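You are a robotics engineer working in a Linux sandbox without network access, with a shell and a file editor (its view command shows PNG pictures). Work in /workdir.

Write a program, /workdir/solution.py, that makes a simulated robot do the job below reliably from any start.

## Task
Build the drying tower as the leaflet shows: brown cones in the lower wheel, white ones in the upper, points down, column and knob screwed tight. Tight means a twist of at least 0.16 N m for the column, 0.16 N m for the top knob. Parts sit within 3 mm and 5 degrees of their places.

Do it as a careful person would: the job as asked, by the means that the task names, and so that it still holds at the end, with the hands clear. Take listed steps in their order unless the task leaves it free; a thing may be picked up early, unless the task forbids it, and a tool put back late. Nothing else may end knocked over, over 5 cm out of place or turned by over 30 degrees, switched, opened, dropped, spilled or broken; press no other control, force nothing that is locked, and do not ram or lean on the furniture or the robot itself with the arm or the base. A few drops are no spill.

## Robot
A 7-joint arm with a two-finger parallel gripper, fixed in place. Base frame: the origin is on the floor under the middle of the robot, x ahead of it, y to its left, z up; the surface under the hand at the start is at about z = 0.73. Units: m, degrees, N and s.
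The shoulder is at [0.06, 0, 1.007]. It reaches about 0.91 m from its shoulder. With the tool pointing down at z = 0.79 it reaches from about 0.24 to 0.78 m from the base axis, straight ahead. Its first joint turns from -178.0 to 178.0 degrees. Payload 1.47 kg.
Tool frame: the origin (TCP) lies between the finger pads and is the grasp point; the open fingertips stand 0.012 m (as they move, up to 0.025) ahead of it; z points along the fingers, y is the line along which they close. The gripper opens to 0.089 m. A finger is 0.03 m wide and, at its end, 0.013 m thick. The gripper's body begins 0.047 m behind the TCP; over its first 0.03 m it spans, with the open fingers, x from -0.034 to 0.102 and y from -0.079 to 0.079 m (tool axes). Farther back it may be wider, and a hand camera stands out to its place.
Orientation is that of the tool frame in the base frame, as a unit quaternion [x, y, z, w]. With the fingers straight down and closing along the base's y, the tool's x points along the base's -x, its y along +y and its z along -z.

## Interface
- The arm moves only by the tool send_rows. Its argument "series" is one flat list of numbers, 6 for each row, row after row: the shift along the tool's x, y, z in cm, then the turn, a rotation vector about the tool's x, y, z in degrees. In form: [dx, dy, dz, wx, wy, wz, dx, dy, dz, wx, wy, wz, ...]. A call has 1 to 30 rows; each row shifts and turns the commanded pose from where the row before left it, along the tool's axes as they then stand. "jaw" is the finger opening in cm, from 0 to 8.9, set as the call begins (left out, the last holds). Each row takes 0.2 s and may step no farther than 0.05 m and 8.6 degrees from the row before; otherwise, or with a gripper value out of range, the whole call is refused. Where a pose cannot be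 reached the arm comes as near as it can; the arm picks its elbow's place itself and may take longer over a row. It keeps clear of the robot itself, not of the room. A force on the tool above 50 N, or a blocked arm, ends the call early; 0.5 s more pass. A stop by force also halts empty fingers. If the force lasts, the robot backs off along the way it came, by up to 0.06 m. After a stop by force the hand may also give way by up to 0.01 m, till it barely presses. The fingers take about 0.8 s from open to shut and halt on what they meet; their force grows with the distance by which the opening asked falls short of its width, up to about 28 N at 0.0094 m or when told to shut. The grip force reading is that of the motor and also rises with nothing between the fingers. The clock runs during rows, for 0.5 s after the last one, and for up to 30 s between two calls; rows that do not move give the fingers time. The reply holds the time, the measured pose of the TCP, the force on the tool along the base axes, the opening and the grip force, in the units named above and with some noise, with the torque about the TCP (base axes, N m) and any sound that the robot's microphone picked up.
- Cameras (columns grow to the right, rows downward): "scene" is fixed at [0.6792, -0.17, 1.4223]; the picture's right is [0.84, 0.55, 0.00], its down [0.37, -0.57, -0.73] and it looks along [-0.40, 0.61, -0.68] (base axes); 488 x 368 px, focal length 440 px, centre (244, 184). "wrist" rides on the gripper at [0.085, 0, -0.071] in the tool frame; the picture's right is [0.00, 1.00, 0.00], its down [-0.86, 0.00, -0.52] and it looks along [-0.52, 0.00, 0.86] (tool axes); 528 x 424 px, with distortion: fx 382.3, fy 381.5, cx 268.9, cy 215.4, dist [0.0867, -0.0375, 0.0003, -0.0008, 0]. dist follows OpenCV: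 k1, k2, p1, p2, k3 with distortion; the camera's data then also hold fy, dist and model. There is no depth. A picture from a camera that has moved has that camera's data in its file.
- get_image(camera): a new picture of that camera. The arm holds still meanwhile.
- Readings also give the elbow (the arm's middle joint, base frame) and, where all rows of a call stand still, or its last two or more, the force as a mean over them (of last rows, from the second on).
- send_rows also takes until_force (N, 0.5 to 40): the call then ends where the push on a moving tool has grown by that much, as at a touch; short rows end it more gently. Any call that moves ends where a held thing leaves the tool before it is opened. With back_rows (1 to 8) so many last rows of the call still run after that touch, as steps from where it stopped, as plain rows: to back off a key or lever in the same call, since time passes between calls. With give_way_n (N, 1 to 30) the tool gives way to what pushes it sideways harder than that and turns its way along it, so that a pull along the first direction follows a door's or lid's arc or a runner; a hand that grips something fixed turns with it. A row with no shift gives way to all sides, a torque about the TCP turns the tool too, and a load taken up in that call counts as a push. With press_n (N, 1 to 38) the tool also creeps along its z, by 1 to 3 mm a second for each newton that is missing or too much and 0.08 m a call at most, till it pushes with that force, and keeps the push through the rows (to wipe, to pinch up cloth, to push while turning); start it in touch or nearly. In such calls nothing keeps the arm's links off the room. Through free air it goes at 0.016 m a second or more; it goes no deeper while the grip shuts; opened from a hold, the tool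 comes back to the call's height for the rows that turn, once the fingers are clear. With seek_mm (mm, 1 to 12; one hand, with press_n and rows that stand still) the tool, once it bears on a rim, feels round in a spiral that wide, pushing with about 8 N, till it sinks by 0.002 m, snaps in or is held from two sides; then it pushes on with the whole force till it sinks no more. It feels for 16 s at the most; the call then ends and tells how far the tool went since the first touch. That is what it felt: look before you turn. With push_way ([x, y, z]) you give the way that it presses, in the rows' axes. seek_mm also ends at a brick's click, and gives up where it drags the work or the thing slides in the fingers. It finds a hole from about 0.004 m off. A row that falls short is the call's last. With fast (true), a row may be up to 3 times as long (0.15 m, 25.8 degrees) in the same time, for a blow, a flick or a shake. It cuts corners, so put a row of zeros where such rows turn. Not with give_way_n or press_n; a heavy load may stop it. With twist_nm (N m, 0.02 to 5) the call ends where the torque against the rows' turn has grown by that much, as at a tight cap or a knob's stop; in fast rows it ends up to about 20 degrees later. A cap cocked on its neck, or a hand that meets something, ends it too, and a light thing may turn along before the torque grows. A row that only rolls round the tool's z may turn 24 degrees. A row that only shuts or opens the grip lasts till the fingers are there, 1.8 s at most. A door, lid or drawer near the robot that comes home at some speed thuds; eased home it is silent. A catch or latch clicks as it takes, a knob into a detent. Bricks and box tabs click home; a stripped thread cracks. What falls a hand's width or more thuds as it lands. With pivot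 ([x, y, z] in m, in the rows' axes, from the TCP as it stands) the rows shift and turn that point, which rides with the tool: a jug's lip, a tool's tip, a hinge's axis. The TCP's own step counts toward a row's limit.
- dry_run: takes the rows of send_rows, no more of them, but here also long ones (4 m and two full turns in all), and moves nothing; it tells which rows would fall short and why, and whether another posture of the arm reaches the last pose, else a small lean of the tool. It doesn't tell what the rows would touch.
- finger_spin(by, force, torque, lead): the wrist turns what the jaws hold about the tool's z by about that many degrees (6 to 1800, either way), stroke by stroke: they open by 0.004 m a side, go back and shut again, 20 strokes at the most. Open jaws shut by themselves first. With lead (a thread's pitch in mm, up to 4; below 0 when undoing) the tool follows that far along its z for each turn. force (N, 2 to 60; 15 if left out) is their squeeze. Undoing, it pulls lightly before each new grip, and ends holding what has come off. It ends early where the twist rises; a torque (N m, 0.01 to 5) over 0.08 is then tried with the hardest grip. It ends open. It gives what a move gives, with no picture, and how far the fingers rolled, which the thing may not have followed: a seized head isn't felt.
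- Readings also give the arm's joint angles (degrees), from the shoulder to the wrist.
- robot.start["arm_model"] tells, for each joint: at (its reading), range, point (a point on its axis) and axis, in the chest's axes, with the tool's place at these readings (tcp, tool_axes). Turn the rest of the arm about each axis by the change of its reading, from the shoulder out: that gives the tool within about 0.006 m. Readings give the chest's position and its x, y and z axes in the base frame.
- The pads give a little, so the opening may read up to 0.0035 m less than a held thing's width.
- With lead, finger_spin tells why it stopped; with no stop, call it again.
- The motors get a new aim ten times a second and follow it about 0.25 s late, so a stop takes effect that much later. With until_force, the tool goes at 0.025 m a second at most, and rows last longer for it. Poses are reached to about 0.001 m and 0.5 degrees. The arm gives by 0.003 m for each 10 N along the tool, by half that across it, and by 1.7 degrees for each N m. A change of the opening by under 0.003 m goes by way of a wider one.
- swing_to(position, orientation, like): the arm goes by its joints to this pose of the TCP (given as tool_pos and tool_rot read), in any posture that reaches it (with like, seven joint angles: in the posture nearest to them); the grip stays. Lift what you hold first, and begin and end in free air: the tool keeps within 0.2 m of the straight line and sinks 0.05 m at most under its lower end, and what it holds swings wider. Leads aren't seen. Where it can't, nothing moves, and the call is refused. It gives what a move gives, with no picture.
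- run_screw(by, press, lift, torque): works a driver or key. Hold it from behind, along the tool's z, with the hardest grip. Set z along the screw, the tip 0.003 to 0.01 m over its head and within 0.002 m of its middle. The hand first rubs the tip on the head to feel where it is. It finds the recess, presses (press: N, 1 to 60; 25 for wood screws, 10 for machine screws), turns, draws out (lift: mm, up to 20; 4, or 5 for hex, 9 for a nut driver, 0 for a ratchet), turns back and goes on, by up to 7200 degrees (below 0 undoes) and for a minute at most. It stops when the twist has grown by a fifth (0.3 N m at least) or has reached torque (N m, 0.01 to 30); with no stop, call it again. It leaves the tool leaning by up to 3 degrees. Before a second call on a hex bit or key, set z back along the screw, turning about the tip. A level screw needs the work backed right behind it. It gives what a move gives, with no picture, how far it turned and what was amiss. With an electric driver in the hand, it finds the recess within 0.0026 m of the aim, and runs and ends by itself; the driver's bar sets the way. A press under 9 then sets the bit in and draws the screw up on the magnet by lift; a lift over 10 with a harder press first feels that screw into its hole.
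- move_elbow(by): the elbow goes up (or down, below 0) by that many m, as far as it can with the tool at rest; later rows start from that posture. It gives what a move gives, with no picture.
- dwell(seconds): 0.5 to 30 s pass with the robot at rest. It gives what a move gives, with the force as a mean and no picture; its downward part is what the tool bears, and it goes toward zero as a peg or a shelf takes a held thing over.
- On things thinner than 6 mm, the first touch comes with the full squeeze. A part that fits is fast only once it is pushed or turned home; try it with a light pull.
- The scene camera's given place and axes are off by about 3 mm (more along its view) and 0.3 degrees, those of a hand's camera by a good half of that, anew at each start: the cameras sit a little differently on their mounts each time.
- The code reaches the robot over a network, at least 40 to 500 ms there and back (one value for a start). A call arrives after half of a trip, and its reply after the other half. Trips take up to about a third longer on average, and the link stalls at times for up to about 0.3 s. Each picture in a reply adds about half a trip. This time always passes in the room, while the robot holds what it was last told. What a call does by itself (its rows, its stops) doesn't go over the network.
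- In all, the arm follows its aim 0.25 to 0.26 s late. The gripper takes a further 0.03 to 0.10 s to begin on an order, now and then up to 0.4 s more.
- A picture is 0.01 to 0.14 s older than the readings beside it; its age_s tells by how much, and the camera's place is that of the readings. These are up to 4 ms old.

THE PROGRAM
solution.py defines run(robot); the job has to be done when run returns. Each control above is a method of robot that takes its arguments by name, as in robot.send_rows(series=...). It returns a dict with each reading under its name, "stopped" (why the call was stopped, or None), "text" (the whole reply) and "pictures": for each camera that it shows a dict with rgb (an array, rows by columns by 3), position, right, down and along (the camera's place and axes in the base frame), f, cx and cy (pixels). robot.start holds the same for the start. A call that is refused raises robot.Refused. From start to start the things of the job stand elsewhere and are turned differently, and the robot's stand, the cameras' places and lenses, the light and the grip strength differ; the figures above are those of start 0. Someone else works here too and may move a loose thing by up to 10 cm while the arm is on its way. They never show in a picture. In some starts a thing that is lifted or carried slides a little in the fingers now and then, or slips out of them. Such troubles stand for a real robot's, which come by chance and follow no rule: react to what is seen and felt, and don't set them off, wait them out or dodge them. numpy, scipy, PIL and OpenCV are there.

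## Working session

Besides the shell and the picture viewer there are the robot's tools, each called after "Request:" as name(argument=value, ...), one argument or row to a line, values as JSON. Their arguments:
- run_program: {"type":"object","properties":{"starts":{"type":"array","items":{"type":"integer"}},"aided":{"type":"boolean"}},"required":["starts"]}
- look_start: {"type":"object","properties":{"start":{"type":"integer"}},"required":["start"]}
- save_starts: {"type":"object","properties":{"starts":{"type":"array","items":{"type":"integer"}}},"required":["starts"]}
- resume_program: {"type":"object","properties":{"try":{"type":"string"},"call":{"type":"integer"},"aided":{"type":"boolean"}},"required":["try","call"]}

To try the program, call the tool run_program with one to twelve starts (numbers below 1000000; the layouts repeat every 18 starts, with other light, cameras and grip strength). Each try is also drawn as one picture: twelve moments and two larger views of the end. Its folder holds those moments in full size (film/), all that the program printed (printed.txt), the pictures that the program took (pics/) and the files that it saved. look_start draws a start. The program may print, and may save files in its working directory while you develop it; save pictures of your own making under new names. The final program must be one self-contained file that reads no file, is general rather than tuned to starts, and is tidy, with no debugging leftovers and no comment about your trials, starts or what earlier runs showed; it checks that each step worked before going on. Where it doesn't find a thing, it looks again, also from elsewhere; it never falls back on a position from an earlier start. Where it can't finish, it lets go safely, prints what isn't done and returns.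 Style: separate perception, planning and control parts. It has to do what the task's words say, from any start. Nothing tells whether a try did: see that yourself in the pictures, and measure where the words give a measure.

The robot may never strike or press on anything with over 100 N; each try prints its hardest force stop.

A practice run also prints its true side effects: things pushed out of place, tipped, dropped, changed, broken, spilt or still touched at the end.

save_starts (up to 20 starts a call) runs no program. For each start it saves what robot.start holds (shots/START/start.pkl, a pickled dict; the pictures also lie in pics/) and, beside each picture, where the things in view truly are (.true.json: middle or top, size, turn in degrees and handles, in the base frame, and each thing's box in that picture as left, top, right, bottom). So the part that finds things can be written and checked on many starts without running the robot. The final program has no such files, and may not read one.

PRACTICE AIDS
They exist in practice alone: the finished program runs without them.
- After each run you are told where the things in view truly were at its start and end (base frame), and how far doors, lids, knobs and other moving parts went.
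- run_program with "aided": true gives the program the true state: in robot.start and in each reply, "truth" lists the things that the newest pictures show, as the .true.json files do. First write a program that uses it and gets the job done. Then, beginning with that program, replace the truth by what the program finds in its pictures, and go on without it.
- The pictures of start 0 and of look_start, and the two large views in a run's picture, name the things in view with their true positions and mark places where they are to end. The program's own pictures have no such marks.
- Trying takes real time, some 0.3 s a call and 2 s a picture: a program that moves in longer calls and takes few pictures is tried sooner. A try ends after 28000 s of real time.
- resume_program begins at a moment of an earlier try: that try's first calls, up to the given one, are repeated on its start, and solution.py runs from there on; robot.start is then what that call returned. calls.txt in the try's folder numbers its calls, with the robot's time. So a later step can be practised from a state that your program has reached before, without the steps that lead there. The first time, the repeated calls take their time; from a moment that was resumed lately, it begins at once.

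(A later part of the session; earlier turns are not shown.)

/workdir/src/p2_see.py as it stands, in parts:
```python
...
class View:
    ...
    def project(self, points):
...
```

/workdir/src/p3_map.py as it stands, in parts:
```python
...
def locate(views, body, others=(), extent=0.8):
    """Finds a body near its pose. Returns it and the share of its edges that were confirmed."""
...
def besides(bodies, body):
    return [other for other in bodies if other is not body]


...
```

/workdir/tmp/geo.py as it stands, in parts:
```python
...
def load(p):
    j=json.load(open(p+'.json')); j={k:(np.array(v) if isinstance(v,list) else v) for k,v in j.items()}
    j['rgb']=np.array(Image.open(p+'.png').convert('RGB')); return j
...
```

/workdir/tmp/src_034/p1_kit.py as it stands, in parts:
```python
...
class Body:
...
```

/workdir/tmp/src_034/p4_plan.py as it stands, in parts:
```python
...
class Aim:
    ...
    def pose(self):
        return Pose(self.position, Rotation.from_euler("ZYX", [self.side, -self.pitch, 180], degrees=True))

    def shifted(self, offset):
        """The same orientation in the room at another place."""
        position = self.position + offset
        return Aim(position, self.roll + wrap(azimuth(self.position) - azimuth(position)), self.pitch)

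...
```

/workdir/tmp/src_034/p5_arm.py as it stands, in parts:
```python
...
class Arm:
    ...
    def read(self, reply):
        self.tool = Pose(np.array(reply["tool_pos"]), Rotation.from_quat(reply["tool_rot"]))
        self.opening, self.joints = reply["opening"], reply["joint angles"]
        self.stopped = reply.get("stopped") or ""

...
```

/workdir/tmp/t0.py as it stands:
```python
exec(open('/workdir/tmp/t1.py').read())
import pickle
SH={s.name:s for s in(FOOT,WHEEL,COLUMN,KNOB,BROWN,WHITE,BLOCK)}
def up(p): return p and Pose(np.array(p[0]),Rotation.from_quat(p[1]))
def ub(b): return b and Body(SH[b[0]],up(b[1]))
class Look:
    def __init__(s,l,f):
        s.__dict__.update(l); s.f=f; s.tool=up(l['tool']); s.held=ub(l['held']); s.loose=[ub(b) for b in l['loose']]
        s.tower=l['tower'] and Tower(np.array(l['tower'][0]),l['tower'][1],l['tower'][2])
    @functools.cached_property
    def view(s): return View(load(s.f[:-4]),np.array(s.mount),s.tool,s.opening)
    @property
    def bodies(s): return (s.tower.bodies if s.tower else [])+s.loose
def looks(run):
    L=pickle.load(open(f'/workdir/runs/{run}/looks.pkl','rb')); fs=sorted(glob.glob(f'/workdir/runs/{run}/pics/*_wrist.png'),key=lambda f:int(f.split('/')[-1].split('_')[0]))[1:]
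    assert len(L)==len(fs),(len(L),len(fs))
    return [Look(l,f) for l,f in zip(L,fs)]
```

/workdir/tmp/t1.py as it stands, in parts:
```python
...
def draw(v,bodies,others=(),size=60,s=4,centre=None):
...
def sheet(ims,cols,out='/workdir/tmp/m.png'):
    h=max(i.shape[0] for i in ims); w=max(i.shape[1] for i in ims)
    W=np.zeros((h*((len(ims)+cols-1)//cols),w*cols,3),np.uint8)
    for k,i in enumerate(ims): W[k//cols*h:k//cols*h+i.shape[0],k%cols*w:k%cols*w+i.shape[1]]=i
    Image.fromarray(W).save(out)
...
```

```bash
cd /workdir; cat dev/verify.py; python dev/verify.py 034 2>&1 | cut -c1-250; python - <<'EOF'
import pickle
L=pickle.load(open('/workdir/runs/034_start80/looks.pkl','rb'))
for l in L:
    if 340<l['n']<402: print(l['n'],l['tag'],[(t['name'][:5],t['centre'],t['tilt']) for t in l['truth'] if t['name'] in('brown cone','top knob','column')])
EOF
```

```text
"""Final state of each try of a run against the places, from the newest truth that any look recorded."""
import glob,pickle,sys,numpy as np
for d in sorted(glob.glob(f'/workdir/runs/{sys.argv[1]}_*')):
    try: L=pickle.load(open(d+'/looks.pkl','rb'))
    except Exception: continue
    K={}
    for l in L[-5:]:
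        for t in l['truth'] or []:
            T=K.setdefault(t['name'],[]); T[:]=[x for x in T if np.linalg.norm(np.subtract(x['centre'],t['centre']))>.012]+[t]
    if 'tower foot' not in K: print(d,'no foot'); continue
    f=np.array(K['tower foot'][0]['centre']); s=''
    for n,r in (('cone wheel',0),('column',0),('top knob',0),('brown cone',.046),('white cone',.046)):
        T=K.get(n,[])
        if T: s+=f" | {n[:6]} {len(T)} off {max(abs(np.hypot(*(t['centre']-f)[:2])-r) for t in T)*1e3:.1f} z {sorted({t['centre'][2] for t in T})} tilt {max(t['tilt'] for t in T)}"
    print(d.split('/')[-1][4:],s)
start72  | cone w 2 off 1.0 z [0.77, 0.872] tilt 0 | column 1 off 0.0 z [0.847] tilt 0 | top kn 1 off 0.0 z [0.904] tilt 0 | brown  5 off 1.4 z [0.795] tilt 0 | white  5 off 0.8 z [0.897] tilt 0
start73  | cone w 2 off 1.0 z [0.77, 0.872] tilt 0 | column 1 off 0.0 z [0.847] tilt 0 | top kn 1 off 0.0 z [0.904] tilt 0 | brown  5 off 0.7 z [0.795] tilt 0 | white  5 off 0.5 z [0.897] tilt 0
start74  | cone w 2 off 1.0 z [0.77, 0.872] tilt 0 | column 1 off 0.0 z [0.847] tilt 0 | top kn 2 off 215.4 z [0.741] tilt 0 | brown  5 off 1.1 z [0.795] tilt 0 | white  5 off 267.8 z [0.78] tilt 0
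start75  | cone w 2 off 1.0 z [0.77, 0.872] tilt 0 | column 1 off 0.0 z [0.847] tilt 0 | top kn 1 off 0.0 z [0.904] tilt 0 | brown  5 off 1.4 z [0.795] tilt 0 | white  5 off 1.4 z [0.897] tilt 0
start76  | cone w 2 off 305.8 z [0.75, 0.77] tilt 0 | column 1 off 126.7 z [0.743] tilt 91 | top kn 1 off 182.7 z [0.741] tilt 0 | brown  5 off 279.3 z [0.78] tilt 0 | white  5 off 264.2 z [0.78] tilt 0
start77  | cone w 2 off 1.0 z [0.77, 0.872] tilt 0 | column 1 off 0.0 z [0.847] tilt 0 | top kn 1 off 0.0 z [0.904] tilt 0 | brown  5 off 1.1 z [0.795] tilt 0 | white  5 off 1.0 z [0.897] tilt 0
start78  | cone w 2 off 1.0 z [0.77, 0.872] tilt 0 | column 1 off 0.0 z [0.847] tilt 0 | top kn 1 off 0.0 z [0.904] tilt 0 | brown  5 off 1.4 z [0.795] tilt 0 | white  5 off 1.1 z [0.897] tilt 0
start79  | cone w 2 off 0.0 z [0.77, 0.872] tilt 0 | column 1 off 0.0 z [0.847] tilt 0 | top kn 1 off 0.0 z [0.904] tilt 0 | brown  5 off 1.1 z [0.795] tilt 0 | white  5 off 0.7 z [0.897] tilt 0
start80  | cone w 2 off 1.0 z [0.77, 0.872] tilt 0 | column 1 off 0.0 z [0.847] tilt 0 | top kn 1 off 0.0 z [0.904] tilt 0 | brown  5 off 0.9 z [0.795] tilt 0 | white  5 off 1.0 z [0.897] tilt 0
start81  | cone w 2 off 1.0 z [0.77, 0.872] tilt 0 | column 1 off 0.0 z [0.847] tilt 0 | top kn 1 off 0.0 z [0.904] tilt 0 | brown  5 off 1.0 z [0.795] tilt 0 | white  5 off 1.0 z [0.897] tilt 0
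start82  | cone w 2 off 1.0 z [0.77, 0.872] tilt 0 | column 1 off 0.0 z [0.847] tilt 0 | top kn 1 off 0.0 z [0.904] tilt 0 | brown  5 off 1.3 z [0.795] tilt 0 | white  5 off 1.4 z [0.897] tilt 0
start83  | cone w 2 off 1.0 z [0.77, 0.872] tilt 0 | column 1 off 0.0 z [0.847] tilt 0 | top kn 1 off 0.0 z [0.904] tilt 0 | brown  5 off 1.3 z [0.795] tilt 0 | white  5 off 0.7 z [0.897] tilt 0
341 ['take', 'close_on', 'confirm'] [('brown', [0.416, 0.451, 0.795], 0), ('brown', [0.383, 0.37, 0.795], 0), ('brown', [0.429, 0.398, 0.795], 0), ('brown', [0.342, 0.404, 0.795], 0), ('brown', [0.361, 0.455, 0.795], 0), ('colum', [0.385, 0.415, 0.847], 0), ('top k', [0.057, 0.617, 0.741], 0)]
344 ['take', 'close_on', 'confirm'] [('brown', [0.416, 0.451, 0.795], 0), ('brown', [0.383, 0.37, 0.795], 0), ('brown', [0.429, 0.398, 0.795], 0), ('brown', [0.342, 0.404, 0.795], 0), ('brown', [0.361, 0.455, 0.795], 0), ('colum', [0.385, 0.415, 0.847], 0), ('top k', [0.057, 0.617, 0.741], 0)]
350 ['mount', 'bring', 'check_hold'] [('brown', [0.416, 0.451, 0.795], 0), ('brown', [0.383, 0.37, 0.795], 0), ('brown', [0.429, 0.398, 0.795], 0), ('brown', [0.342, 0.404, 0.795], 0), ('brown', [0.361, 0.455, 0.795], 0), ('colum', [0.385, 0.415, 0.847], 0), ('top k', [0.057, 0.617, 0.741], 0)]
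355 ['build', 'mount'] [('brown', [0.416, 0.451, 0.795], 0), ('brown', [0.383, 0.37, 0.795], 0), ('brown', [0.429, 0.398, 0.795], 0), ('brown', [0.342, 0.404, 0.795], 0), ('brown', [0.361, 0.455, 0.795], 0), ('colum', [0.385, 0.415, 0.847], 0), ('top k', [0.057, 0.617, 0.741], 0)]
361 ['take', 'close_on', 'confirm'] [('brown', [0.416, 0.451, 0.795], 0), ('brown', [0.383, 0.37, 0.795], 0), ('brown', [0.429, 0.398, 0.795], 0), ('brown', [0.342, 0.404, 0.795], 0), ('brown', [0.361, 0.455, 0.795], 0), ('colum', [0.385, 0.415, 0.847], 0), ('top k', [0.057, 0.617, 0.741], 0)]
364 ['take', 'close_on', 'confirm'] [('brown', [0.416, 0.451, 0.795], 0), ('brown', [0.383, 0.37, 0.795], 0), ('brown', [0.429, 0.398, 0.795], 0), ('brown', [0.342, 0.404, 0.795], 0), ('brown', [0.361, 0.455, 0.795], 0), ('colum', [0.385, 0.415, 0.847], 0), ('top k', [0.057, 0.617, 0.741], 0)]
368 ['mount', 'bring', 'check_hold'] [('brown', [0.416, 0.451, 0.795], 0), ('brown', [0.383, 0.37, 0.795], 0), ('brown', [0.429, 0.398, 0.795], 0), ('brown', [0.342, 0.404, 0.795], 0), ('brown', [0.361, 0.455, 0.795], 0), ('colum', [0.385, 0.415, 0.847], 0), ('top k', [0.386, 0.415, 0.93], 1)]
395 ['recover', 'take_stock', 'survey'] [('brown', [0.416, 0.451, 0.795], 0), ('brown', [0.383, 0.37, 0.795], 0), ('brown', [0.429, 0.398, 0.795], 0), ('brown', [0.342, 0.404, 0.795], 0), ('brown', [0.361, 0.455, 0.795], 0), ('colum', [0.385, 0.415, 0.847], 0), ('top k', [0.421, 0.441, 0.888], 180)]
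397 ['recover', 'take_stock', 'survey'] [('brown', [0.416, 0.451, 0.795], 0), ('brown', [0.383, 0.37, 0.795], 0), ('brown', [0.429, 0.398, 0.795], 0), ('brown', [0.342, 0.404, 0.795], 0), ('brown', [0.361, 0.455, 0.795], 0), ('colum', [0.385, 0.415, 0.847], 0), ('top k', [0.421, 0.441, 0.888], 180)]
399 ['recover', 'take_stock', 'survey'] [('brown', [0.416, 0.451, 0.795], 0), ('brown', [0.383, 0.37, 0.795], 0), ('brown', [0.429, 0.398, 0.795], 0), ('brown', [0.342, 0.404, 0.795], 0), ('brown', [0.361, 0.455, 0.795], 0), ('colum', [0.385, 0.415, 0.847], 0), ('top k', [0.421, 0.441, 0.888], 180)]
401 ['recover', 'take_stock', 'survey'] [('brown', [0.416, 0.451, 0.795], 0), ('brown', [0.383, 0.37, 0.795], 0), ('brown', [0.429, 0.398, 0.795], 0), ('brown', [0.342, 0.404, 0.795], 0), ('brown', [0.361, 0.455, 0.795], 0), ('colum', [0.385, 0.415, 0.847], 0), ('top k', [0.421, 0.441, 0.888], 180)]
```

```bash
cd /workdir; grep -h finger_spin runs/0[23]*/dev.log | grep -o "stopped: [^']*" | sort | uniq -c; awk '/^#275 /,/^#286 t/' runs/034_start78/dev.log | cut -c1-260; echo; awk '/^#259 /,/^#268 .*lay_down/' runs/034_start79/dev.log | cut -c1-260; echo;  awk '/^#291 /,/^#298 t/' runs/034_start79/dev.log | cut -c1-260; echo; awk '/^#317 /,/^#330 t/' runs/034_start79/dev.log | cut -c1-260; echo; awk '/^#420 /,/^#433 t/' runs/034_start80/dev.log | cut -c1-260; awk '/^#459 /,/^#470 .*lay_down/' runs/034_start80/dev.log | cut -c1-260;  awk '/^#497 /,/^#53[0-9] /' runs/034_start80/dev.log | cut -c1-260
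```

```text
      7 stopped: the arm has no room for the strokes
      1 stopped: the grip shut on nothing
      4 stopped: the jaws are shut, and hold nothing
      1 stopped: the twist at the wrist rose t
     98 stopped: the twist at the wrist rose to the torque asked for
#275 t=712.5 cpu=199 take knob(0.57@56 z11) lean 180 r=0.575 roll=44 pitch=-30 J=[25, 14, 39, 106, -10, 64, -123]
  locate knob share 0.69 moved [ 0.7 -1.6  0. ] 0.0 err [-1.  -2.5  0.1] lean 180.0/180
  locate knob share 0.49 moved [ 1.4 -4.3  0. ] 0.0 err [ 0.4 -6.7  0.1] lean 180.0/180
#285 t=759.2 cpu=202 set_down 24 seats lean 90 J=[54, 53, 15, 68, -29, 87, -26]
    #286 send_rows p=[0.2438, 0.5862, 0.7782] F=[-2.4, 0.5, -0.1] o=0.0001 J=[94, 35, -20, 112, -40, 17, 85] ['stopped in row 19: the held thing left the tool; the commanded pose is now the measured one']
#286 !!! SETBACK the part slipped in the fingers
#286 t=769.4 cpu=208 recover  J=[94, 35, -20, 112, -40, 17, 85]

#259 t=656.5 cpu=165 take knob(0.42@82 z11) lean 180 r=0.434 roll=-0 pitch=-30 J=[65, -16, 10, 136, 3, 60, 126]
  locate knob share 0.73 moved [-0.5 -1.9  0. ] 0.0 err [ 0.2 -2.2  0.1] lean 180.0/180
  locate knob share 0.57 moved [-0.3 -4.7  0. ] 0.0 err [-0.1 -6.9  0.1] lean 180.0/180
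#268 t=705.0 cpu=168 set_down 24 seats lean 90 J=[74, 30, 9, 106, -4, 74, 3]
#268 !!! SETBACK there is no place to put the knob down
#268 t=705.0 cpu=168 recover  J=[74, 30, 9, 106, -4, 74, 3]
#268 t=705.0 cpu=168 set_down 6 seats lean 0 J=[74, 30, 9, 106, -4, 74, 3]
#268 !!! SETBACK there is no place to put the knob down
#268 t=705.0 cpu=168 lay_down  J=[74, 30, 9, 106, -4, 74, 3]

#291 t=767.1 cpu=210 take knob(0.53@84 z11) lean 180 r=0.543 roll=-0 pitch=-30 J=[101, 14, -21, 114, 6, 53, 128]
  locate knob share 0.69 moved [-0.4 -1.6  0. ] 0.0 err [ 0.  -2.   0.1] lean 180.0/180
  locate knob share 0.08 moved [-4.1 -3.1  0. ] 0.0 err [65.9 26.8  0.1] lean 180.0/180
#298 !!! SETBACK the knob is not where it was
#300 t=812.7 cpu=214 recover  J=[82, 57, 4, 47, -3, 106, 1]
#300 t=812.7 cpu=214 survey    J=[82, 57, 4, 47, -3, 106, 1]
  surveyed True 3 carry(0.55@48 z0) foot(0.34@65 z0) missing ['knob']
  hints cpu=223 knob(0.50@91 z13) lean 2 knob(0.35@65 z176) lean 146
#308 t=824.9 cpu=223 look_for knob(0.50@91 z13) lean 2 J=[41, -13, -2, 105, -1, 58, 1]
  fallen knob(0.50@92 z11) lean 180 share 0.76 err [ 0.9 -0.1  0.1] lean 180.0/180
#317 t=860.2 cpu=251 take knob(0.50@92 z11) lean 180 r=0.508 roll=0 pitch=-30 J=[97, 7, -8, 122, 1, 51, 131]
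  locate knob share 0.71 moved [-0.2 -2.1  0. ] 0.0 err [ 0.6 -2.2  0.1] lean 180.0/180
  locate knob share 0.60 moved [ 0.5 -3.3  0. ] 0.0 err [ 1.2 -5.5  0.1] lean 180.0/180
#325 t=902.2 cpu=254 set_down 24 seats lean 90 J=[86, 44, 7, 83, -4, 83, 3]
    #326 send_rows p=[-0.0024, 0.616, 0.778] F=[0.5, -0.5, -0.6] o=0.0295 J=[33, 64, 59, 112, 0, 15, -85] ['stops so far: 1', 'stopped in row 18: the arm was blocked; the commanded pose is now the measured one']
#326 !!! SETBACK a move was stopped: stopped in row 18: the arm was blocked; the commanded pose is now the measured one
#326 t=909.8 cpu=257 recover  J=[33, 64, 59, 112, 0, 15, -85]
#326 t=909.8 cpu=257 set_down 6 seats lean 0 J=[33, 64, 59, 112, 0, 15, -85]
#326 !!! SETBACK there is no place to put the knob down
#326 t=909.8 cpu=257 lay_down  J=[33, 64, 59, 112, 0, 15, -85]
    #330 send_rows p=[0.02, 0.6082, 0.9] F=[0.3, 0.0, 0.0] o=0.0001 J=[92, 30, 2, 87, -1, 63, -54] ['heard: thud', 'stops so far: 1', 'stopped in row 11: the held thing left the tool; the commanded pose is now the measured one']
#330 !!! SETBACK the part slipped in the fingers
#330 t=917.5 cpu=257 recover  J=[92, 30, 2, 87, -1, 63, -54]
#331 t=918.3 cpu=258 survey    J=[92, 30, 2, 87, -1, 63, -54]
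  surveyed True 3 carry(0.55@48 z0) foot(0.34@65 z0) missing ['knob']
  hints cpu=267 knob(0.64@103 z14) lean 151
#339 t=930.8 cpu=267 look_for knob(0.64@103 z14) lean 151 J=[42, -13, -3, 105, -1, 58, 1]
  fallen knob(0.64@103 z11) lean 0 share 0.81 err [ 0.9 -0.8  0.1] lean 0.0/0
#360 t=980.8 cpu=285 take knob(0.64@103 z11) lean 0 r=0.641 roll=-0 pitch=0 J=[93, 34, 16, 84, -10, 63, -127]
  locate knob share 0.76 moved [ 0.1 -0.3  0. ] 0.0 err [ 1.  -1.1  0.1] lean 0.0/0
  locate knob share 0.57 moved [0.3 0.2 0. ] 0.0 err [ 1.3 -0.9  0.1] lean 0.0/0
#367 t=1007.1 cpu=285 mount knob J=[108, 45, -6, 82, 6, 54, -3]
    #368 send_rows p=[0.1242, 0.4285, 0.8635] F=[0.6, 0.7, -0.3] o=0.0 J=[98, 1, -16, 134, 1, 44, -1] ['stops so far: 1', 'stopped in row 15: the held thing left the tool; the commanded pose is now the measured one']
#368 !!! SETBACK the part slipped in the fingers
#368 t=1013.7 cpu=288 recover  J=[98, 1, -16, 134, 1, 44, -1]
#369 t=1014.5 cpu=288 survey    J=[98, 1, -16, 134, 1, 44, -1]
  surveyed True 3 carry(0.55@48 z0) foot(0.34@65 z0) missing ['knob']
  hints cpu=298 knob(0.50@88 z17) lean 7 knob(0.35@65 z177) lean 148
#377 t=1026.2 cpu=298 look_for knob(0.50@88 z17) lean 7 J=[41, -13, -2, 105, -1, 57, 1]
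  fallen knob(0.50@88 z11) lean 0 share 0.79 err [ 0.7 -0.5  0.1] lean 0.0/0
#386 t=1062.2 cpu=314 take knob(0.50@88 z11) lean 0 r=0.496 roll=-15 pitch=0 J=[91, 7, -6, 122, 1, 51, 131]
  locate knob share 0.75 moved [-0.2 -0.2  0. ] 0.0 err [ 0.5 -0.7  0.1] lean 0.0/0
  locate knob share 0.62 moved [ 0.2 -0.1  0. ] 0.0 err [ 0.7 -0.8  0.1] lean 0.0/0
#393 t=1087.6 cpu=314 mount knob J=[88, 20, -1, 122, 0, 37, 15]
  held knob at [-0.7 -0.  31.7] same o=0.0297 err [-0.5 -0.6 -0.9] lean 0.3/0
  tower share 0.77 moved [0. 0. 0.] [0.  0.4] err [ 0.8 -0.2  0. ] lean 0.0/0 yaw 0.2
  lowered high=7.9 r=0.343 roll=0 pitch=-0 off [-0.8  0.   0. ]
#397 t=1095.6 cpu=316 screw knob J=[76, -23, -11, 145, -5, 58, 4]
    #398 finger_spin p=[0.2032, 0.3112, 0.9271] F=[-0.6, 0.3, 0.7] o=0.0449 J=[11, -34, 49, 144, 29, 63, 157] ['stops so far: 1', 'fingers rolled: 1080.0', 'strokes: 7']
    #402 finger_spin p=[0.2034, 0.3112, 0.9235] F=[0.1, -0.5, -0.1] o=0.0442 J=[22, -28, 41, 144, 21, 60, 94] ['stops so far: 1', 'fingers rolled: 1021.0', 'strokes: 8', 'stopped: the twist at the wrist rose to the torque asked for']
  tower share 0.81 moved [0. 0. 0.] [ 0.  -0.4] err [ 0.8 -0.2  0. ] lean 0.0/0 yaw -0.3
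  seated knob share 0.68 dz -0.5 lean 2.3 err [ 0.8 -0.2 -0.9] lean 0.0/0
#408 t=1243.8 cpu=317 take white cone(0.60@42 z50) lean 0 r=0.602 roll=-60 pitch=0 J=[42, -28, 20, 137, 10, 69, -9]
  locate white cone share 0.95 moved [-0.8  0.   0. ] 0.0 err [ 0.5 -0.7  0. ] lean 0.0/0
  locate white cone share 0.92 moved [-0.7 -0.1  0. ] 0.0 err [-0.2 -0.7  0. ] lean 0.0/0
#415 t=1260.5 cpu=319 mount white cone J=[32, 32, 12, 92, -8, 57, 65]
  held white cone at [ 0.9  0.  90.2] same o=0.0116 err [ 0.7  0.5 -0.3] lean 0.2/1
  tower share 0.87 moved [0. 0. 0.] [ 0.  -0.1] err [ 0.8 -0.2  0. ] lean 0.0/0 yaw -0.3
  lowered high=-0.1 r=0.388 roll=0 pitch=-0 off [0.5 0.2 0. ]
  tower share 0.79 moved [0. 0. 0.] [ 0.  -0.6] err [ 0.8 -0.2  0. ] lean 0.0/0 yaw -1.0
  seated white cone share 0.97 dz 0.8 lean 0.8 err [0.9 0.1 0. ] lean 0.0/0
#425 t=1278.4 cpu=323 take white cone(0.59@45 z50) lean 0 r=0.586 roll=0 pitch=0 J=[37, -18, 25, 130, 8, 67, -7]
  locate white cone share 0.97 moved [-0.9 -0.5  0. ] 0.0 err [ 0.2 -1.   0. ] lean 0.0/0
  locate white cone share 0.85 moved [0.2 0.1 0. ] 0.0 err [ 0.4 -1.   0. ] lean 0.0/0
#435 t=1295.8 cpu=324 mount white cone J=[31, 30, 17, 97, -10, 55, 6]
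  held white cone at [ 0.2 -0.  89.3] same o=0.0115 err [-0.   0.1  0.4] lean 0.3/0
  tower share 0.73 moved [0. 0. 0.] [0.  0.6] err [ 0.8 -0.2  0. ] lean 0.0/0 yaw -0.4
  lowered high=0.2 r=0.306 roll=20 pitch=-0 off [0.3 0.2 0. ]
  tower share 0.76 moved [0. 0. 0.] [0.  0.7] err [ 0.8 -0.2  0. ] lean 0.0/0 yaw 0.3
  seated white cone share 0.86 dz -0.0 lean 0.6 err [ 0.8 -0.3  0. ] lean 0.0/0
#443 t=1310.3 cpu=327 take white cone(0.57@49 z50) lean 0 r=0.572 roll=0 pitch=0 J=[37, -36, 19, 143, 12, 71, -31]
  locate white cone share 0.99 moved [-0.6 -0.5  0. ] 0.0 err [ 0.2 -1.   0. ] lean 0.0/0
  locate white cone share 0.91 moved [-0.4 -0.4  0. ] 0.0 err [-0.2 -1.4  0. ] lean 0.0/0
#454 t=1328.6 cpu=328 mount white cone J=[31, 27, 21, 101, -11, 54, 7]
  held white cone at [ 0.2 -0.  89.7] same o=0.0116 err [-0.1  0.   0.5] lean 0.1/0
  tower share 0.77 moved [0. 0. 0.] [ 0.  -0.3] err [ 0.8 -0.2  0. ] lean 0.0/0 yaw -0.0
  lowered high=0.3 r=0.359 roll=-20 pitch=0 off [0.1 0.1 0. ]
  tower share 0.82 moved [0. 0. 0.] [ 0.  -0.2] err [ 0.8 -0.2  0. ] lean 0.0/0 yaw -0.2
  seated white cone share 0.98 dz 0.5 lean 0.5 err [ 0.3 -0.7  0. ] lean 0.0/0
#466 t=1348.5 cpu=334 take white cone(0.56@52 z50) lean 0 r=0.561 roll=0 pitch=0 J=[63, -23, 8, 136, 3, 67, 17]
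  locate white cone share 0.98 moved [-0.6 -0.7  0. ] 0.0 err [ 1. -1.  0.] lean 0.0/0
  locate white cone share 0.83 moved [-0.1 -0.3  0. ] 0.0 err [ 0.8 -1.3  0. ] lean 0.0/0
#475 t=1368.3 cpu=336 mount white cone J=[51, 24, 2, 104, -1, 52, 0]
  held white cone at [-0.1  0.  89.5] same o=0.0113 err [-0.  -0.1  0.3] lean 0.3/0
  tower share 0.75 moved [0. 0. 0.] [ 0.  -0.4] err [ 0.8 -0.2  0. ] lean 0.0/0 yaw -0.7
  lowered high=19.0 r=0.359 roll=20 pitch=-0 off [0.7 0.1 0. ]
  lowered high=19.7 r=0.360 roll=20 pitch=-0 off [0.2 0.8 0. ]
  lowered high=0.1 r=0.360 roll=20 pitch=-0 off [-0.2 -0.8  0. ]
  tower share 0.73 moved [0. 0. 0.] [0.  0.4] err [ 0.8 -0.2  0. ] lean 0.0/0 yaw -1.3
  seated white cone share 0.91 dz 0.7 lean 0.2 err [ 1.4 -1.   0. ] lean 0.0/0
#489 t=1391.2 cpu=341 take white cone(0.55@56 z50) lean 0 r=0.552 roll=-15 pitch=0 J=[53, -22, 5, 135, 2, 67, -21]
  locate white cone share 0.99 moved [-0.6 -1.   0. ] 0.0 err [ 0.7 -1.2  0. ] lean 0.0/0
  locate white cone share 0.95 moved [-0.4 -0.1  0. ] 0.0 err [ 0.3 -1.2  0. ] lean 0.0/0
#498 t=1408.7 cpu=342 mount white cone J=[51, 22, 6, 106, -3, 52, 17]
  held white cone at [ 0.4 -0.  90. ] same o=0.0113 err [ 0.3 -0.  -0.1] lean 0.2/0
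  tower share 0.74 moved [0. 0. 0.] [0.  0.5] err [ 0.8 -0.2  0. ] lean 0.0/0 yaw -0.8
  lowered high=-0.1 r=0.306 roll=-20 pitch=-0 off [-0.2 -0.   0. ]
  tower share 0.66 moved [0. 0. 0.] [ 0.  -0.2] err [ 0.8 -0.2  0. ] lean 0.0/0 yaw 0.1
  seated white cone share 0.80 dz 0.7 lean 0.9 err [-0.4  0.4  0. ] lean 0.0/0
#507 t=1426.2 cpu=348 final_check  J=[58, -34, 11, 143, 6, 71, 14]
  tower share 0.70 moved [0. 0. 0.] [0.  0.2] err [ 0.8 -0.2  0. ] lean 0.0/0 yaw 0.3
  seated white cone share 0.80 dz 1.0 lean 0.7 err [0.  0.5 0. ] lean 0.0/0
  seated white cone share 0.83 dz 0.7 lean 0.3 err [ 0.8 -0.3  0. ] lean 0.0/0
  seated white cone share 0.84 dz 0.6 lean 0.4 err [-0. -1.  0.] lean 0.0/0
  seated white cone share 0.87 dz 1.0 lean 0.3 err [ 1.5 -0.6  0. ] lean 0.0/0
  seated white cone share 0.82 dz 0.7 lean 0.6 err [-0.3  0.3  0. ] lean 0.0/0
#530 t=1463.8 cpu=353 withdraw  J=[87, -29, -18, 139, -9, 69, -126]
END #531 t=1470.3 done=14 cpu=353

#317 t=860.2 cpu=251 take knob(0.50@92 z11) lean 180 r=0.508 roll=0 pitch=-30 J=[97, 7, -8, 122, 1, 51, 131]
  locate knob share 0.71 moved [-0.2 -2.1  0. ] 0.0 err [ 0.6 -2.2  0.1] lean 180.0/180
  locate knob share 0.60 moved [ 0.5 -3.3  0. ] 0.0 err [ 1.2 -5.5  0.1] lean 180.0/180
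#325 t=902.2 cpu=254 set_down 24 seats lean 90 J=[86, 44, 7, 83, -4, 83, 3]
    #326 send_rows p=[-0.0024, 0.616, 0.778] F=[0.5, -0.5, -0.6] o=0.0295 J=[33, 64, 59, 112, 0, 15, -85] ['stops so far: 1', 'stopped in row 18: the arm was blocked; the commanded pose is now the measured one']
#326 !!! SETBACK a move was stopped: stopped in row 18: the arm was blocked; the commanded pose is now the measured one
#326 t=909.8 cpu=257 recover  J=[33, 64, 59, 112, 0, 15, -85]
#326 t=909.8 cpu=257 set_down 6 seats lean 0 J=[33, 64, 59, 112, 0, 15, -85]
#326 !!! SETBACK there is no place to put the knob down
#326 t=909.8 cpu=257 lay_down  J=[33, 64, 59, 112, 0, 15, -85]
    #330 send_rows p=[0.02, 0.6082, 0.9] F=[0.3, 0.0, 0.0] o=0.0001 J=[92, 30, 2, 87, -1, 63, -54] ['heard: thud', 'stops so far: 1', 'stopped in row 11: the held thing left the tool; the commanded pose is now the measured one']
#330 !!! SETBACK the part slipped in the fingers
#330 t=917.5 cpu=257 recover  J=[92, 30, 2, 87, -1, 63, -54]

#420 t=1103.5 cpu=326 take knob(0.57@51 z159) lean 180 r=0.576 roll=-59 pitch=-30 J=[26, 20, 30, 89, -10, 74, -128]
  locate knob share 0.54 moved [ 0.  -0.1  0. ] 0.0 err [0.6 0.5 1. ] lean 180.0/180
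  locate knob share 0.66 moved [-0.9  0.2  0. ] 0.0 err [-0.3  0.7  1. ] lean 180.0/180
#430 t=1153.0 cpu=332 set_down 24 seats lean 90 J=[36, 39, 6, 68, 19, 92, 49]
  DROP knob(0.62@68 z34) lean 111 at row 10/13 tower 0.184
#433 !!! SETBACK deliberate drop
#433 t=1162.1 cpu=335 recover  J=[98, 42, -20, 102, -55, 38, 120]
#459 t=1223.3 cpu=368 take knob(0.64@69 z15) lean 88 r=0.642 roll=117 pitch=0 J=[57, 35, 18, 83, -11, 64, -127]
  locate knob share 0.61 moved [0.5 0.  0. ] 0.0 err [ 0.3  0.7 -0.2] lean 87.6/90
  locate knob share 0.38 moved [ 0.6 -0.1  0. ] 0.0 err [ 1.   0.6 -0.2] lean 87.6/90
#466 t=1252.1 cpu=368 set_down 24 seats lean 90 J=[58, 46, 14, 81, -12, 54, -110]
  held knob at [12.8  0.  12.5] same o=0.0274 err [-1.9  0.2 15.7] lean 90.1/90
#470 !!! SETBACK the arm fell short of its aim
#470 t=1260.3 cpu=369 recover  J=[72, 41, 12, 93, -7, 47, -77]
#470 t=1260.3 cpu=369 set_down 6 seats lean 0 J=[72, 41, 12, 93, -7, 47, -77]
#470 !!! SETBACK there is no place to put the knob down
#470 t=1260.3 cpu=369 lay_down  J=[72, 41, 12, 93, -7, 47, -77]
#497 t=1331.4 cpu=414 take knob(0.61@81 z15) lean 90 r=0.603 roll=-100 pitch=-30 J=[95, 28, -19, 94, 10, 60, 127]
  locate knob share 0.79 moved [-2.5  0.7  0. ] 0.0 err [-2.4  0.6 -0.4] lean 90.1/90
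  locate knob share 0.47 moved [-0.3  0.3  0. ] 0.0 err [-2.8  0.9 -0.4] lean 90.1/90
#504 t=1374.2 cpu=415 set_down 6 seats lean 0 J=[70, 38, 0, 95, 39, 53, 65]
  held knob at [-13.1   0.   29.6] same o=0.029 err [-0.1  0.  -2.5] lean 0.2/1
  lowered high=-0.5 r=0.628 roll=-51 pitch=60 off [-0.2 -0.3  0. ]
#512 t=1390.7 cpu=419 take knob(0.64@71 z11) lean 0 r=0.640 roll=-0 pitch=0 J=[103, 40, -16, 109, -83, 46, 142]
  locate knob share 0.79 moved [-0.2 -1.   0. ] 0.0 err [ 0.3 -0.7  0.1] lean 0.0/0
  locate knob share 0.63 moved [ 0.3 -0.4  0. ] 0.0 err [ 0.6 -1.1  0.1] lean 0.0/0
#523 t=1412.7 cpu=423 mount knob J=[62, 45, 12, 82, -10, 54, 6]
  held knob at [ 0.  -0.  32.9] same o=0.0299 err [-0.2  0.4 -0.3] lean 0.2/0
  tower share 0.76 moved [0. 0. 0.] [ 0.  -0.4] err [-0.2  0.6  0. ] lean 0.0/0 yaw -0.7
  lowered high=8.1 r=0.528 roll=-0 pitch=0 off [-0.1 -0.3  0. ]
#527 t=1421.2 cpu=424 screw knob J=[44, 13, 8, 107, -2, 61, 1]
    #528 finger_spin p=[0.3856, 0.4153, 0.9304] F=[0.2, -0.6, -0.2] o=0.0449 J=[47, 13, 6, 107, -1, 60, 161] ['fingers rolled: 1060.0', 'strokes: 7']
    #533 finger_spin p=[0.3858, 0.4148, 0.9277] F=[0.5, -0.8, -0.2] o=0.0441 J=[44, 13, 8, 107, -1, 60, 151] ['fingers rolled: 1050.0', 'strokes: 7']
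    #538 finger_spin p=[0.3856, 0.4156, 0.9275] F=[0.5, 0.8, -0.1] o=0.0442 J=[29, 14, 25, 107, -7, 60, -10] ['fingers rolled: 32.0', 'strokes: 2', 'stopped: the twist at the wrist rose to the torque asked for']
  tower share 0.75 moved [0. 0. 0.] [0. 0.] err [-0.2  0.6  0. ] lean 0.0/0 yaw 0.4
  seated knob share 0.74 dz 0.2 lean 1.9 err [-0.2  0.6 -0.9] lean 0.0/0
#544 t=1581.0 cpu=426 take white cone(0.64@23 z50) lean 0 r=0.636 roll=0 pitch=0 J=[30, 11, 24, 100, -5, 70, 3]
  locate white cone share 0.95 moved [-0.6 -0.2  0. ] 0.0 err [-0.6 -0.2  0. ] lean 0.0/0
  locate white cone share 0.79 moved [-0.7 -0.4  0. ] 0.0 err [-1.3 -0.5  0. ] lean 0.0/0
#553 t=1599.9 cpu=428 mount white cone J=[16, 39, 9, 81, -6, 61, 4]
  held white cone at [-0.3 -0.  90.3] same o=0.0117 err [-0.2 -0.   0.5] lean 0.1/0
  tower share 0.71 moved [0. 0. 0.] [0.  0.2] err [-0.2  0.6  0. ] lean 0.0/0 yaw 0.6
  lowered high=0.5 r=0.543 roll=0 pitch=-0 off [ 0.5 -0.2  0. ]
  tower share 0.72 moved [0. 0. 0.] [0.  0.2] err [-0.2  0.6  0. ] lean 0.0/0 yaw -0.2
  seated white cone share 0.82 dz 1.3 lean 0.6 err [-0.5  0.3  0. ] lean 0.0/0
#563 t=1618.3 cpu=432 take white cone(0.62@26 z50) lean 0 r=0.622 roll=-135 pitch=0 J=[27, 14, 23, 96, -6, 71, 4]
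  locate white cone share 0.98 moved [0.5 0.6 0. ] 0.0 err [0.7 0.5 0. ] lean 0.0/0
  locate white cone share 0.90 moved [-0.1  0.8  0. ] 0.0 err [0.5 1.2 0. ] lean 0.0/0
#574 t=1643.4 cpu=434 mount white cone J=[30, 36, -6, 85, 4, 59, 132]
  held white cone at [-0.6 -0.  90.2] same o=0.0116 err [-1.5 -1.7 -1.6] lean 0.3/0
  tower share 0.66 moved [0. 0. 0.] [0.  0.1] err [-0.2  0.6  0. ] lean 0.0/0 yaw -0.1
  lowered high=-1.4 r=0.546 roll=-20 pitch=0 off [ 0.7 -0.   0. ]
  tower share 0.64 moved [0. 0. 0.] [ 0. -3.] err [0.8 0.6 0. ] lean 0.0/0 yaw -0.0
  seated white cone share 0.85 dz -1.9 lean 1.4 err [ 0.6 -0.1  0. ] lean 0.0/0
#584 t=1664.6 cpu=438 take white cone(0.61@29 z50) lean 0 r=0.609 roll=-150 pitch=0 J=[39, 15, 20, 96, -5, 70, 24]
  locate white cone share 0.97 moved [0.4 0.5 0. ] 0.0 err [0.7 1.2 0. ] lean 0.0/0
  locate white cone share 0.91 moved [0.3 0.4 0. ] 0.0 err [1.  1.6 0. ] lean 0.0/0
#594 t=1689.0 cpu=439 mount white cone J=[36, 33, -8, 89, 5, 58, 147]
  held white cone at [-0.2 -0.  91. ] same o=0.0114 err [-0.9 -0.3 -0.2] lean 0.0/0
  tower share 0.61 moved [0. 0. 0.] [ 0.  -0.6] err [0.8 0.6 0. ] lean 0.0/0 yaw -0.6
  lowered high=0.0 r=0.489 roll=0 pitch=0 off [0.  0.5 0. ]
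  tower share 0.62 moved [0. 0. 0.] [ 0.  -0.3] err [0.8 0.6 0. ] lean 0.0/0 yaw -0.9
  seated white cone share 0.79 dz -2.2 lean 1.9 err [0.5 1.  0. ] lean 0.0/0
#603 t=1711.2 cpu=444 take white cone(0.60@33 z50) lean 0 r=0.598 roll=-150 pitch=0 J=[35, 3, 15, 110, -1, 67, 1]
  locate white cone share 0.97 moved [0.1 0.6 0. ] 0.0 err [0.5 1.1 0. ] lean 0.0/0
  locate white cone share 0.86 moved [0.6 0.6 0. ] 0.0 err [1.1 1.6 0. ] lean 0.0/0
#613 t=1734.4 cpu=446 mount white cone J=[38, 31, -7, 93, 4, 56, 148]
  held white cone at [ 0.3  0.  90.7] same o=0.0115 err [-0.6 -0.6  0.7] lean 0.3/0
  tower share 0.54 moved [0. 0. 0.] [0. 1.] err [0.8 0.6 0. ] lean 0.0/0 yaw 0.1
  lowered high=0.4 r=0.494 roll=-10 pitch=0 off [ 0.2 -0.3  0. ]
  tower share 0.57 moved [0. 0. 0.] [0.  0.6] err [0.8 0.6 0. ] lean 0.0/0 yaw 0.7
  seated white cone share 0.78 dz -2.2 lean 1.5 err [0.8 0.3 0. ] lean 0.0/0
#623 t=1759.5 cpu=454 take white cone(0.59@36 z50) lean 0 r=0.590 roll=-150 pitch=0 J=[42, 4, 14, 109, -1, 68, 11]
  locate white cone share 0.98 moved [0.3 0.4 0. ] 0.0 err [0.8 0.7 0. ] lean 0.0/0
  locate white cone share 0.89 moved [0.4 0.6 0. ] 0.0 err [1.2 1.3 0. ] lean 0.0/0
#633 t=1786.8 cpu=456 mount white cone J=[41, 29, -6, 95, 4, 56, 148]
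  held white cone at [-0.1 -0.  90.9] same o=0.0112 err [-1.1  0.7  0.7] lean 0.2/0
  tower share 0.73 moved [0. 0. 0.] [ 0.  -0.3] err [0.8 0.6 0. ] lean 0.0/0 yaw 0.4
  lowered high=-0.1 r=0.574 roll=-90 pitch=0 off [-0.5 -0.   0. ]
  tower share 0.69 moved [0. 0. 0.] [ 0. -0.] err [0.8 0.6 0. ] lean 0.0/0 yaw 0.4
  seated white cone share 0.96 dz 0.8 lean 0.3 err [-0.   0.5  0. ] lean 0.0/0
#641 t=1804.9 cpu=464 final_check  J=[45, 20, 9, 88, -3, 73, 92]
  tower share 0.62 moved [0. 0. 0.] [ 0.  -0.3] err [0.8 0.6 0. ] lean 0.0/0 yaw 0.1
  seated white cone share 0.81 dz 1.5 lean 0.2 err [0.6 0.2 0. ] lean 0.0/0
  seated white cone share 0.88 dz 1.4 lean 0.3 err [ 0.5 -0.2  0. ] lean 0.0/0
  seated white cone share 0.78 dz 1.5 lean 0.7 err [1.3 0.9 0. ] lean 0.0/0
  seated white cone share 0.78 dz 1.6 lean 0.6 err [-0.3  0.8  0. ] lean 0.0/0
  seated white cone share 0.75 dz 1.4 lean 0.5 err [0.2 0.3 0. ] lean 0.0/0
#664 t=1842.5 cpu=470 withdraw  J=[26, 10, 29, 103, -5, 68, -130]
END #665 t=1849.7 done=14 cpu=470
```

```bash
cd /workdir; cat > tmp/k1.py <<'EOF'
exec(open('/workdir/tmp/t0.py').read())
ims=[]
for run,n0,n1 in (('034_start78',275,286),('034_start79',259,268),('034_start79',317,326),('034_start80',497,504)):
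    for l in looks(run):
        if n0<l.n<=n1 and 'confirm' in l.tag:
            k=[b for b in l.loose if b.shape is KNOB][0]; t=[t for t in l.truth if t['name']=='top knob'][0]
            true=Body(KNOB,k.pose.shifted(np.array(t['centre'])-k.middle))
            b,s=locate([l.view],k,besides(l.bodies,k),.8 if len(ims)%4==0 else .4)
            print(run,l.n,(b.middle-true.middle)*1e3,s,'true share',fit([l.view],true,SLIDE*.01,reaches=(2,))[1])
            ims+= [draw(l.view,[true],size=70,s=2),draw(l.view,[b],size=70,s=2,centre=l.view.project(true.middle))]
sheet(ims,4)
EOF
python tmp/k1.py
```

```text
034_start78 279 [-1.  -2.5  0.1] 0.6941810250282288 true share 0.25409185886383057
034_start78 282 [ 0.4 -6.7  0.1] 0.49205490946769714 true share 0.3268883526325226
034_start79 262 [ 0.2 -2.2  0.1] 0.728147029876709 true share 0.4033081531524658
034_start79 265 [-0.1 -6.9  0.1] 0.5669580101966858 true share 0.34068602323532104
034_start79 319 [ 0.6 -2.2  0.1] 0.7076639533042908 true share 0.3336656093597412
034_start79 322 [ 1.2 -5.5  0.1] 0.6021683216094971 true share 0.377292275428772
034_start80 499 [-2.4  0.6 -0.4] 0.7866687178611755 true share 0.5132195353507996
034_start80 502 [-2.8  0.9 -0.4] 0.4733903408050537 true share 0.2702440619468689
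```

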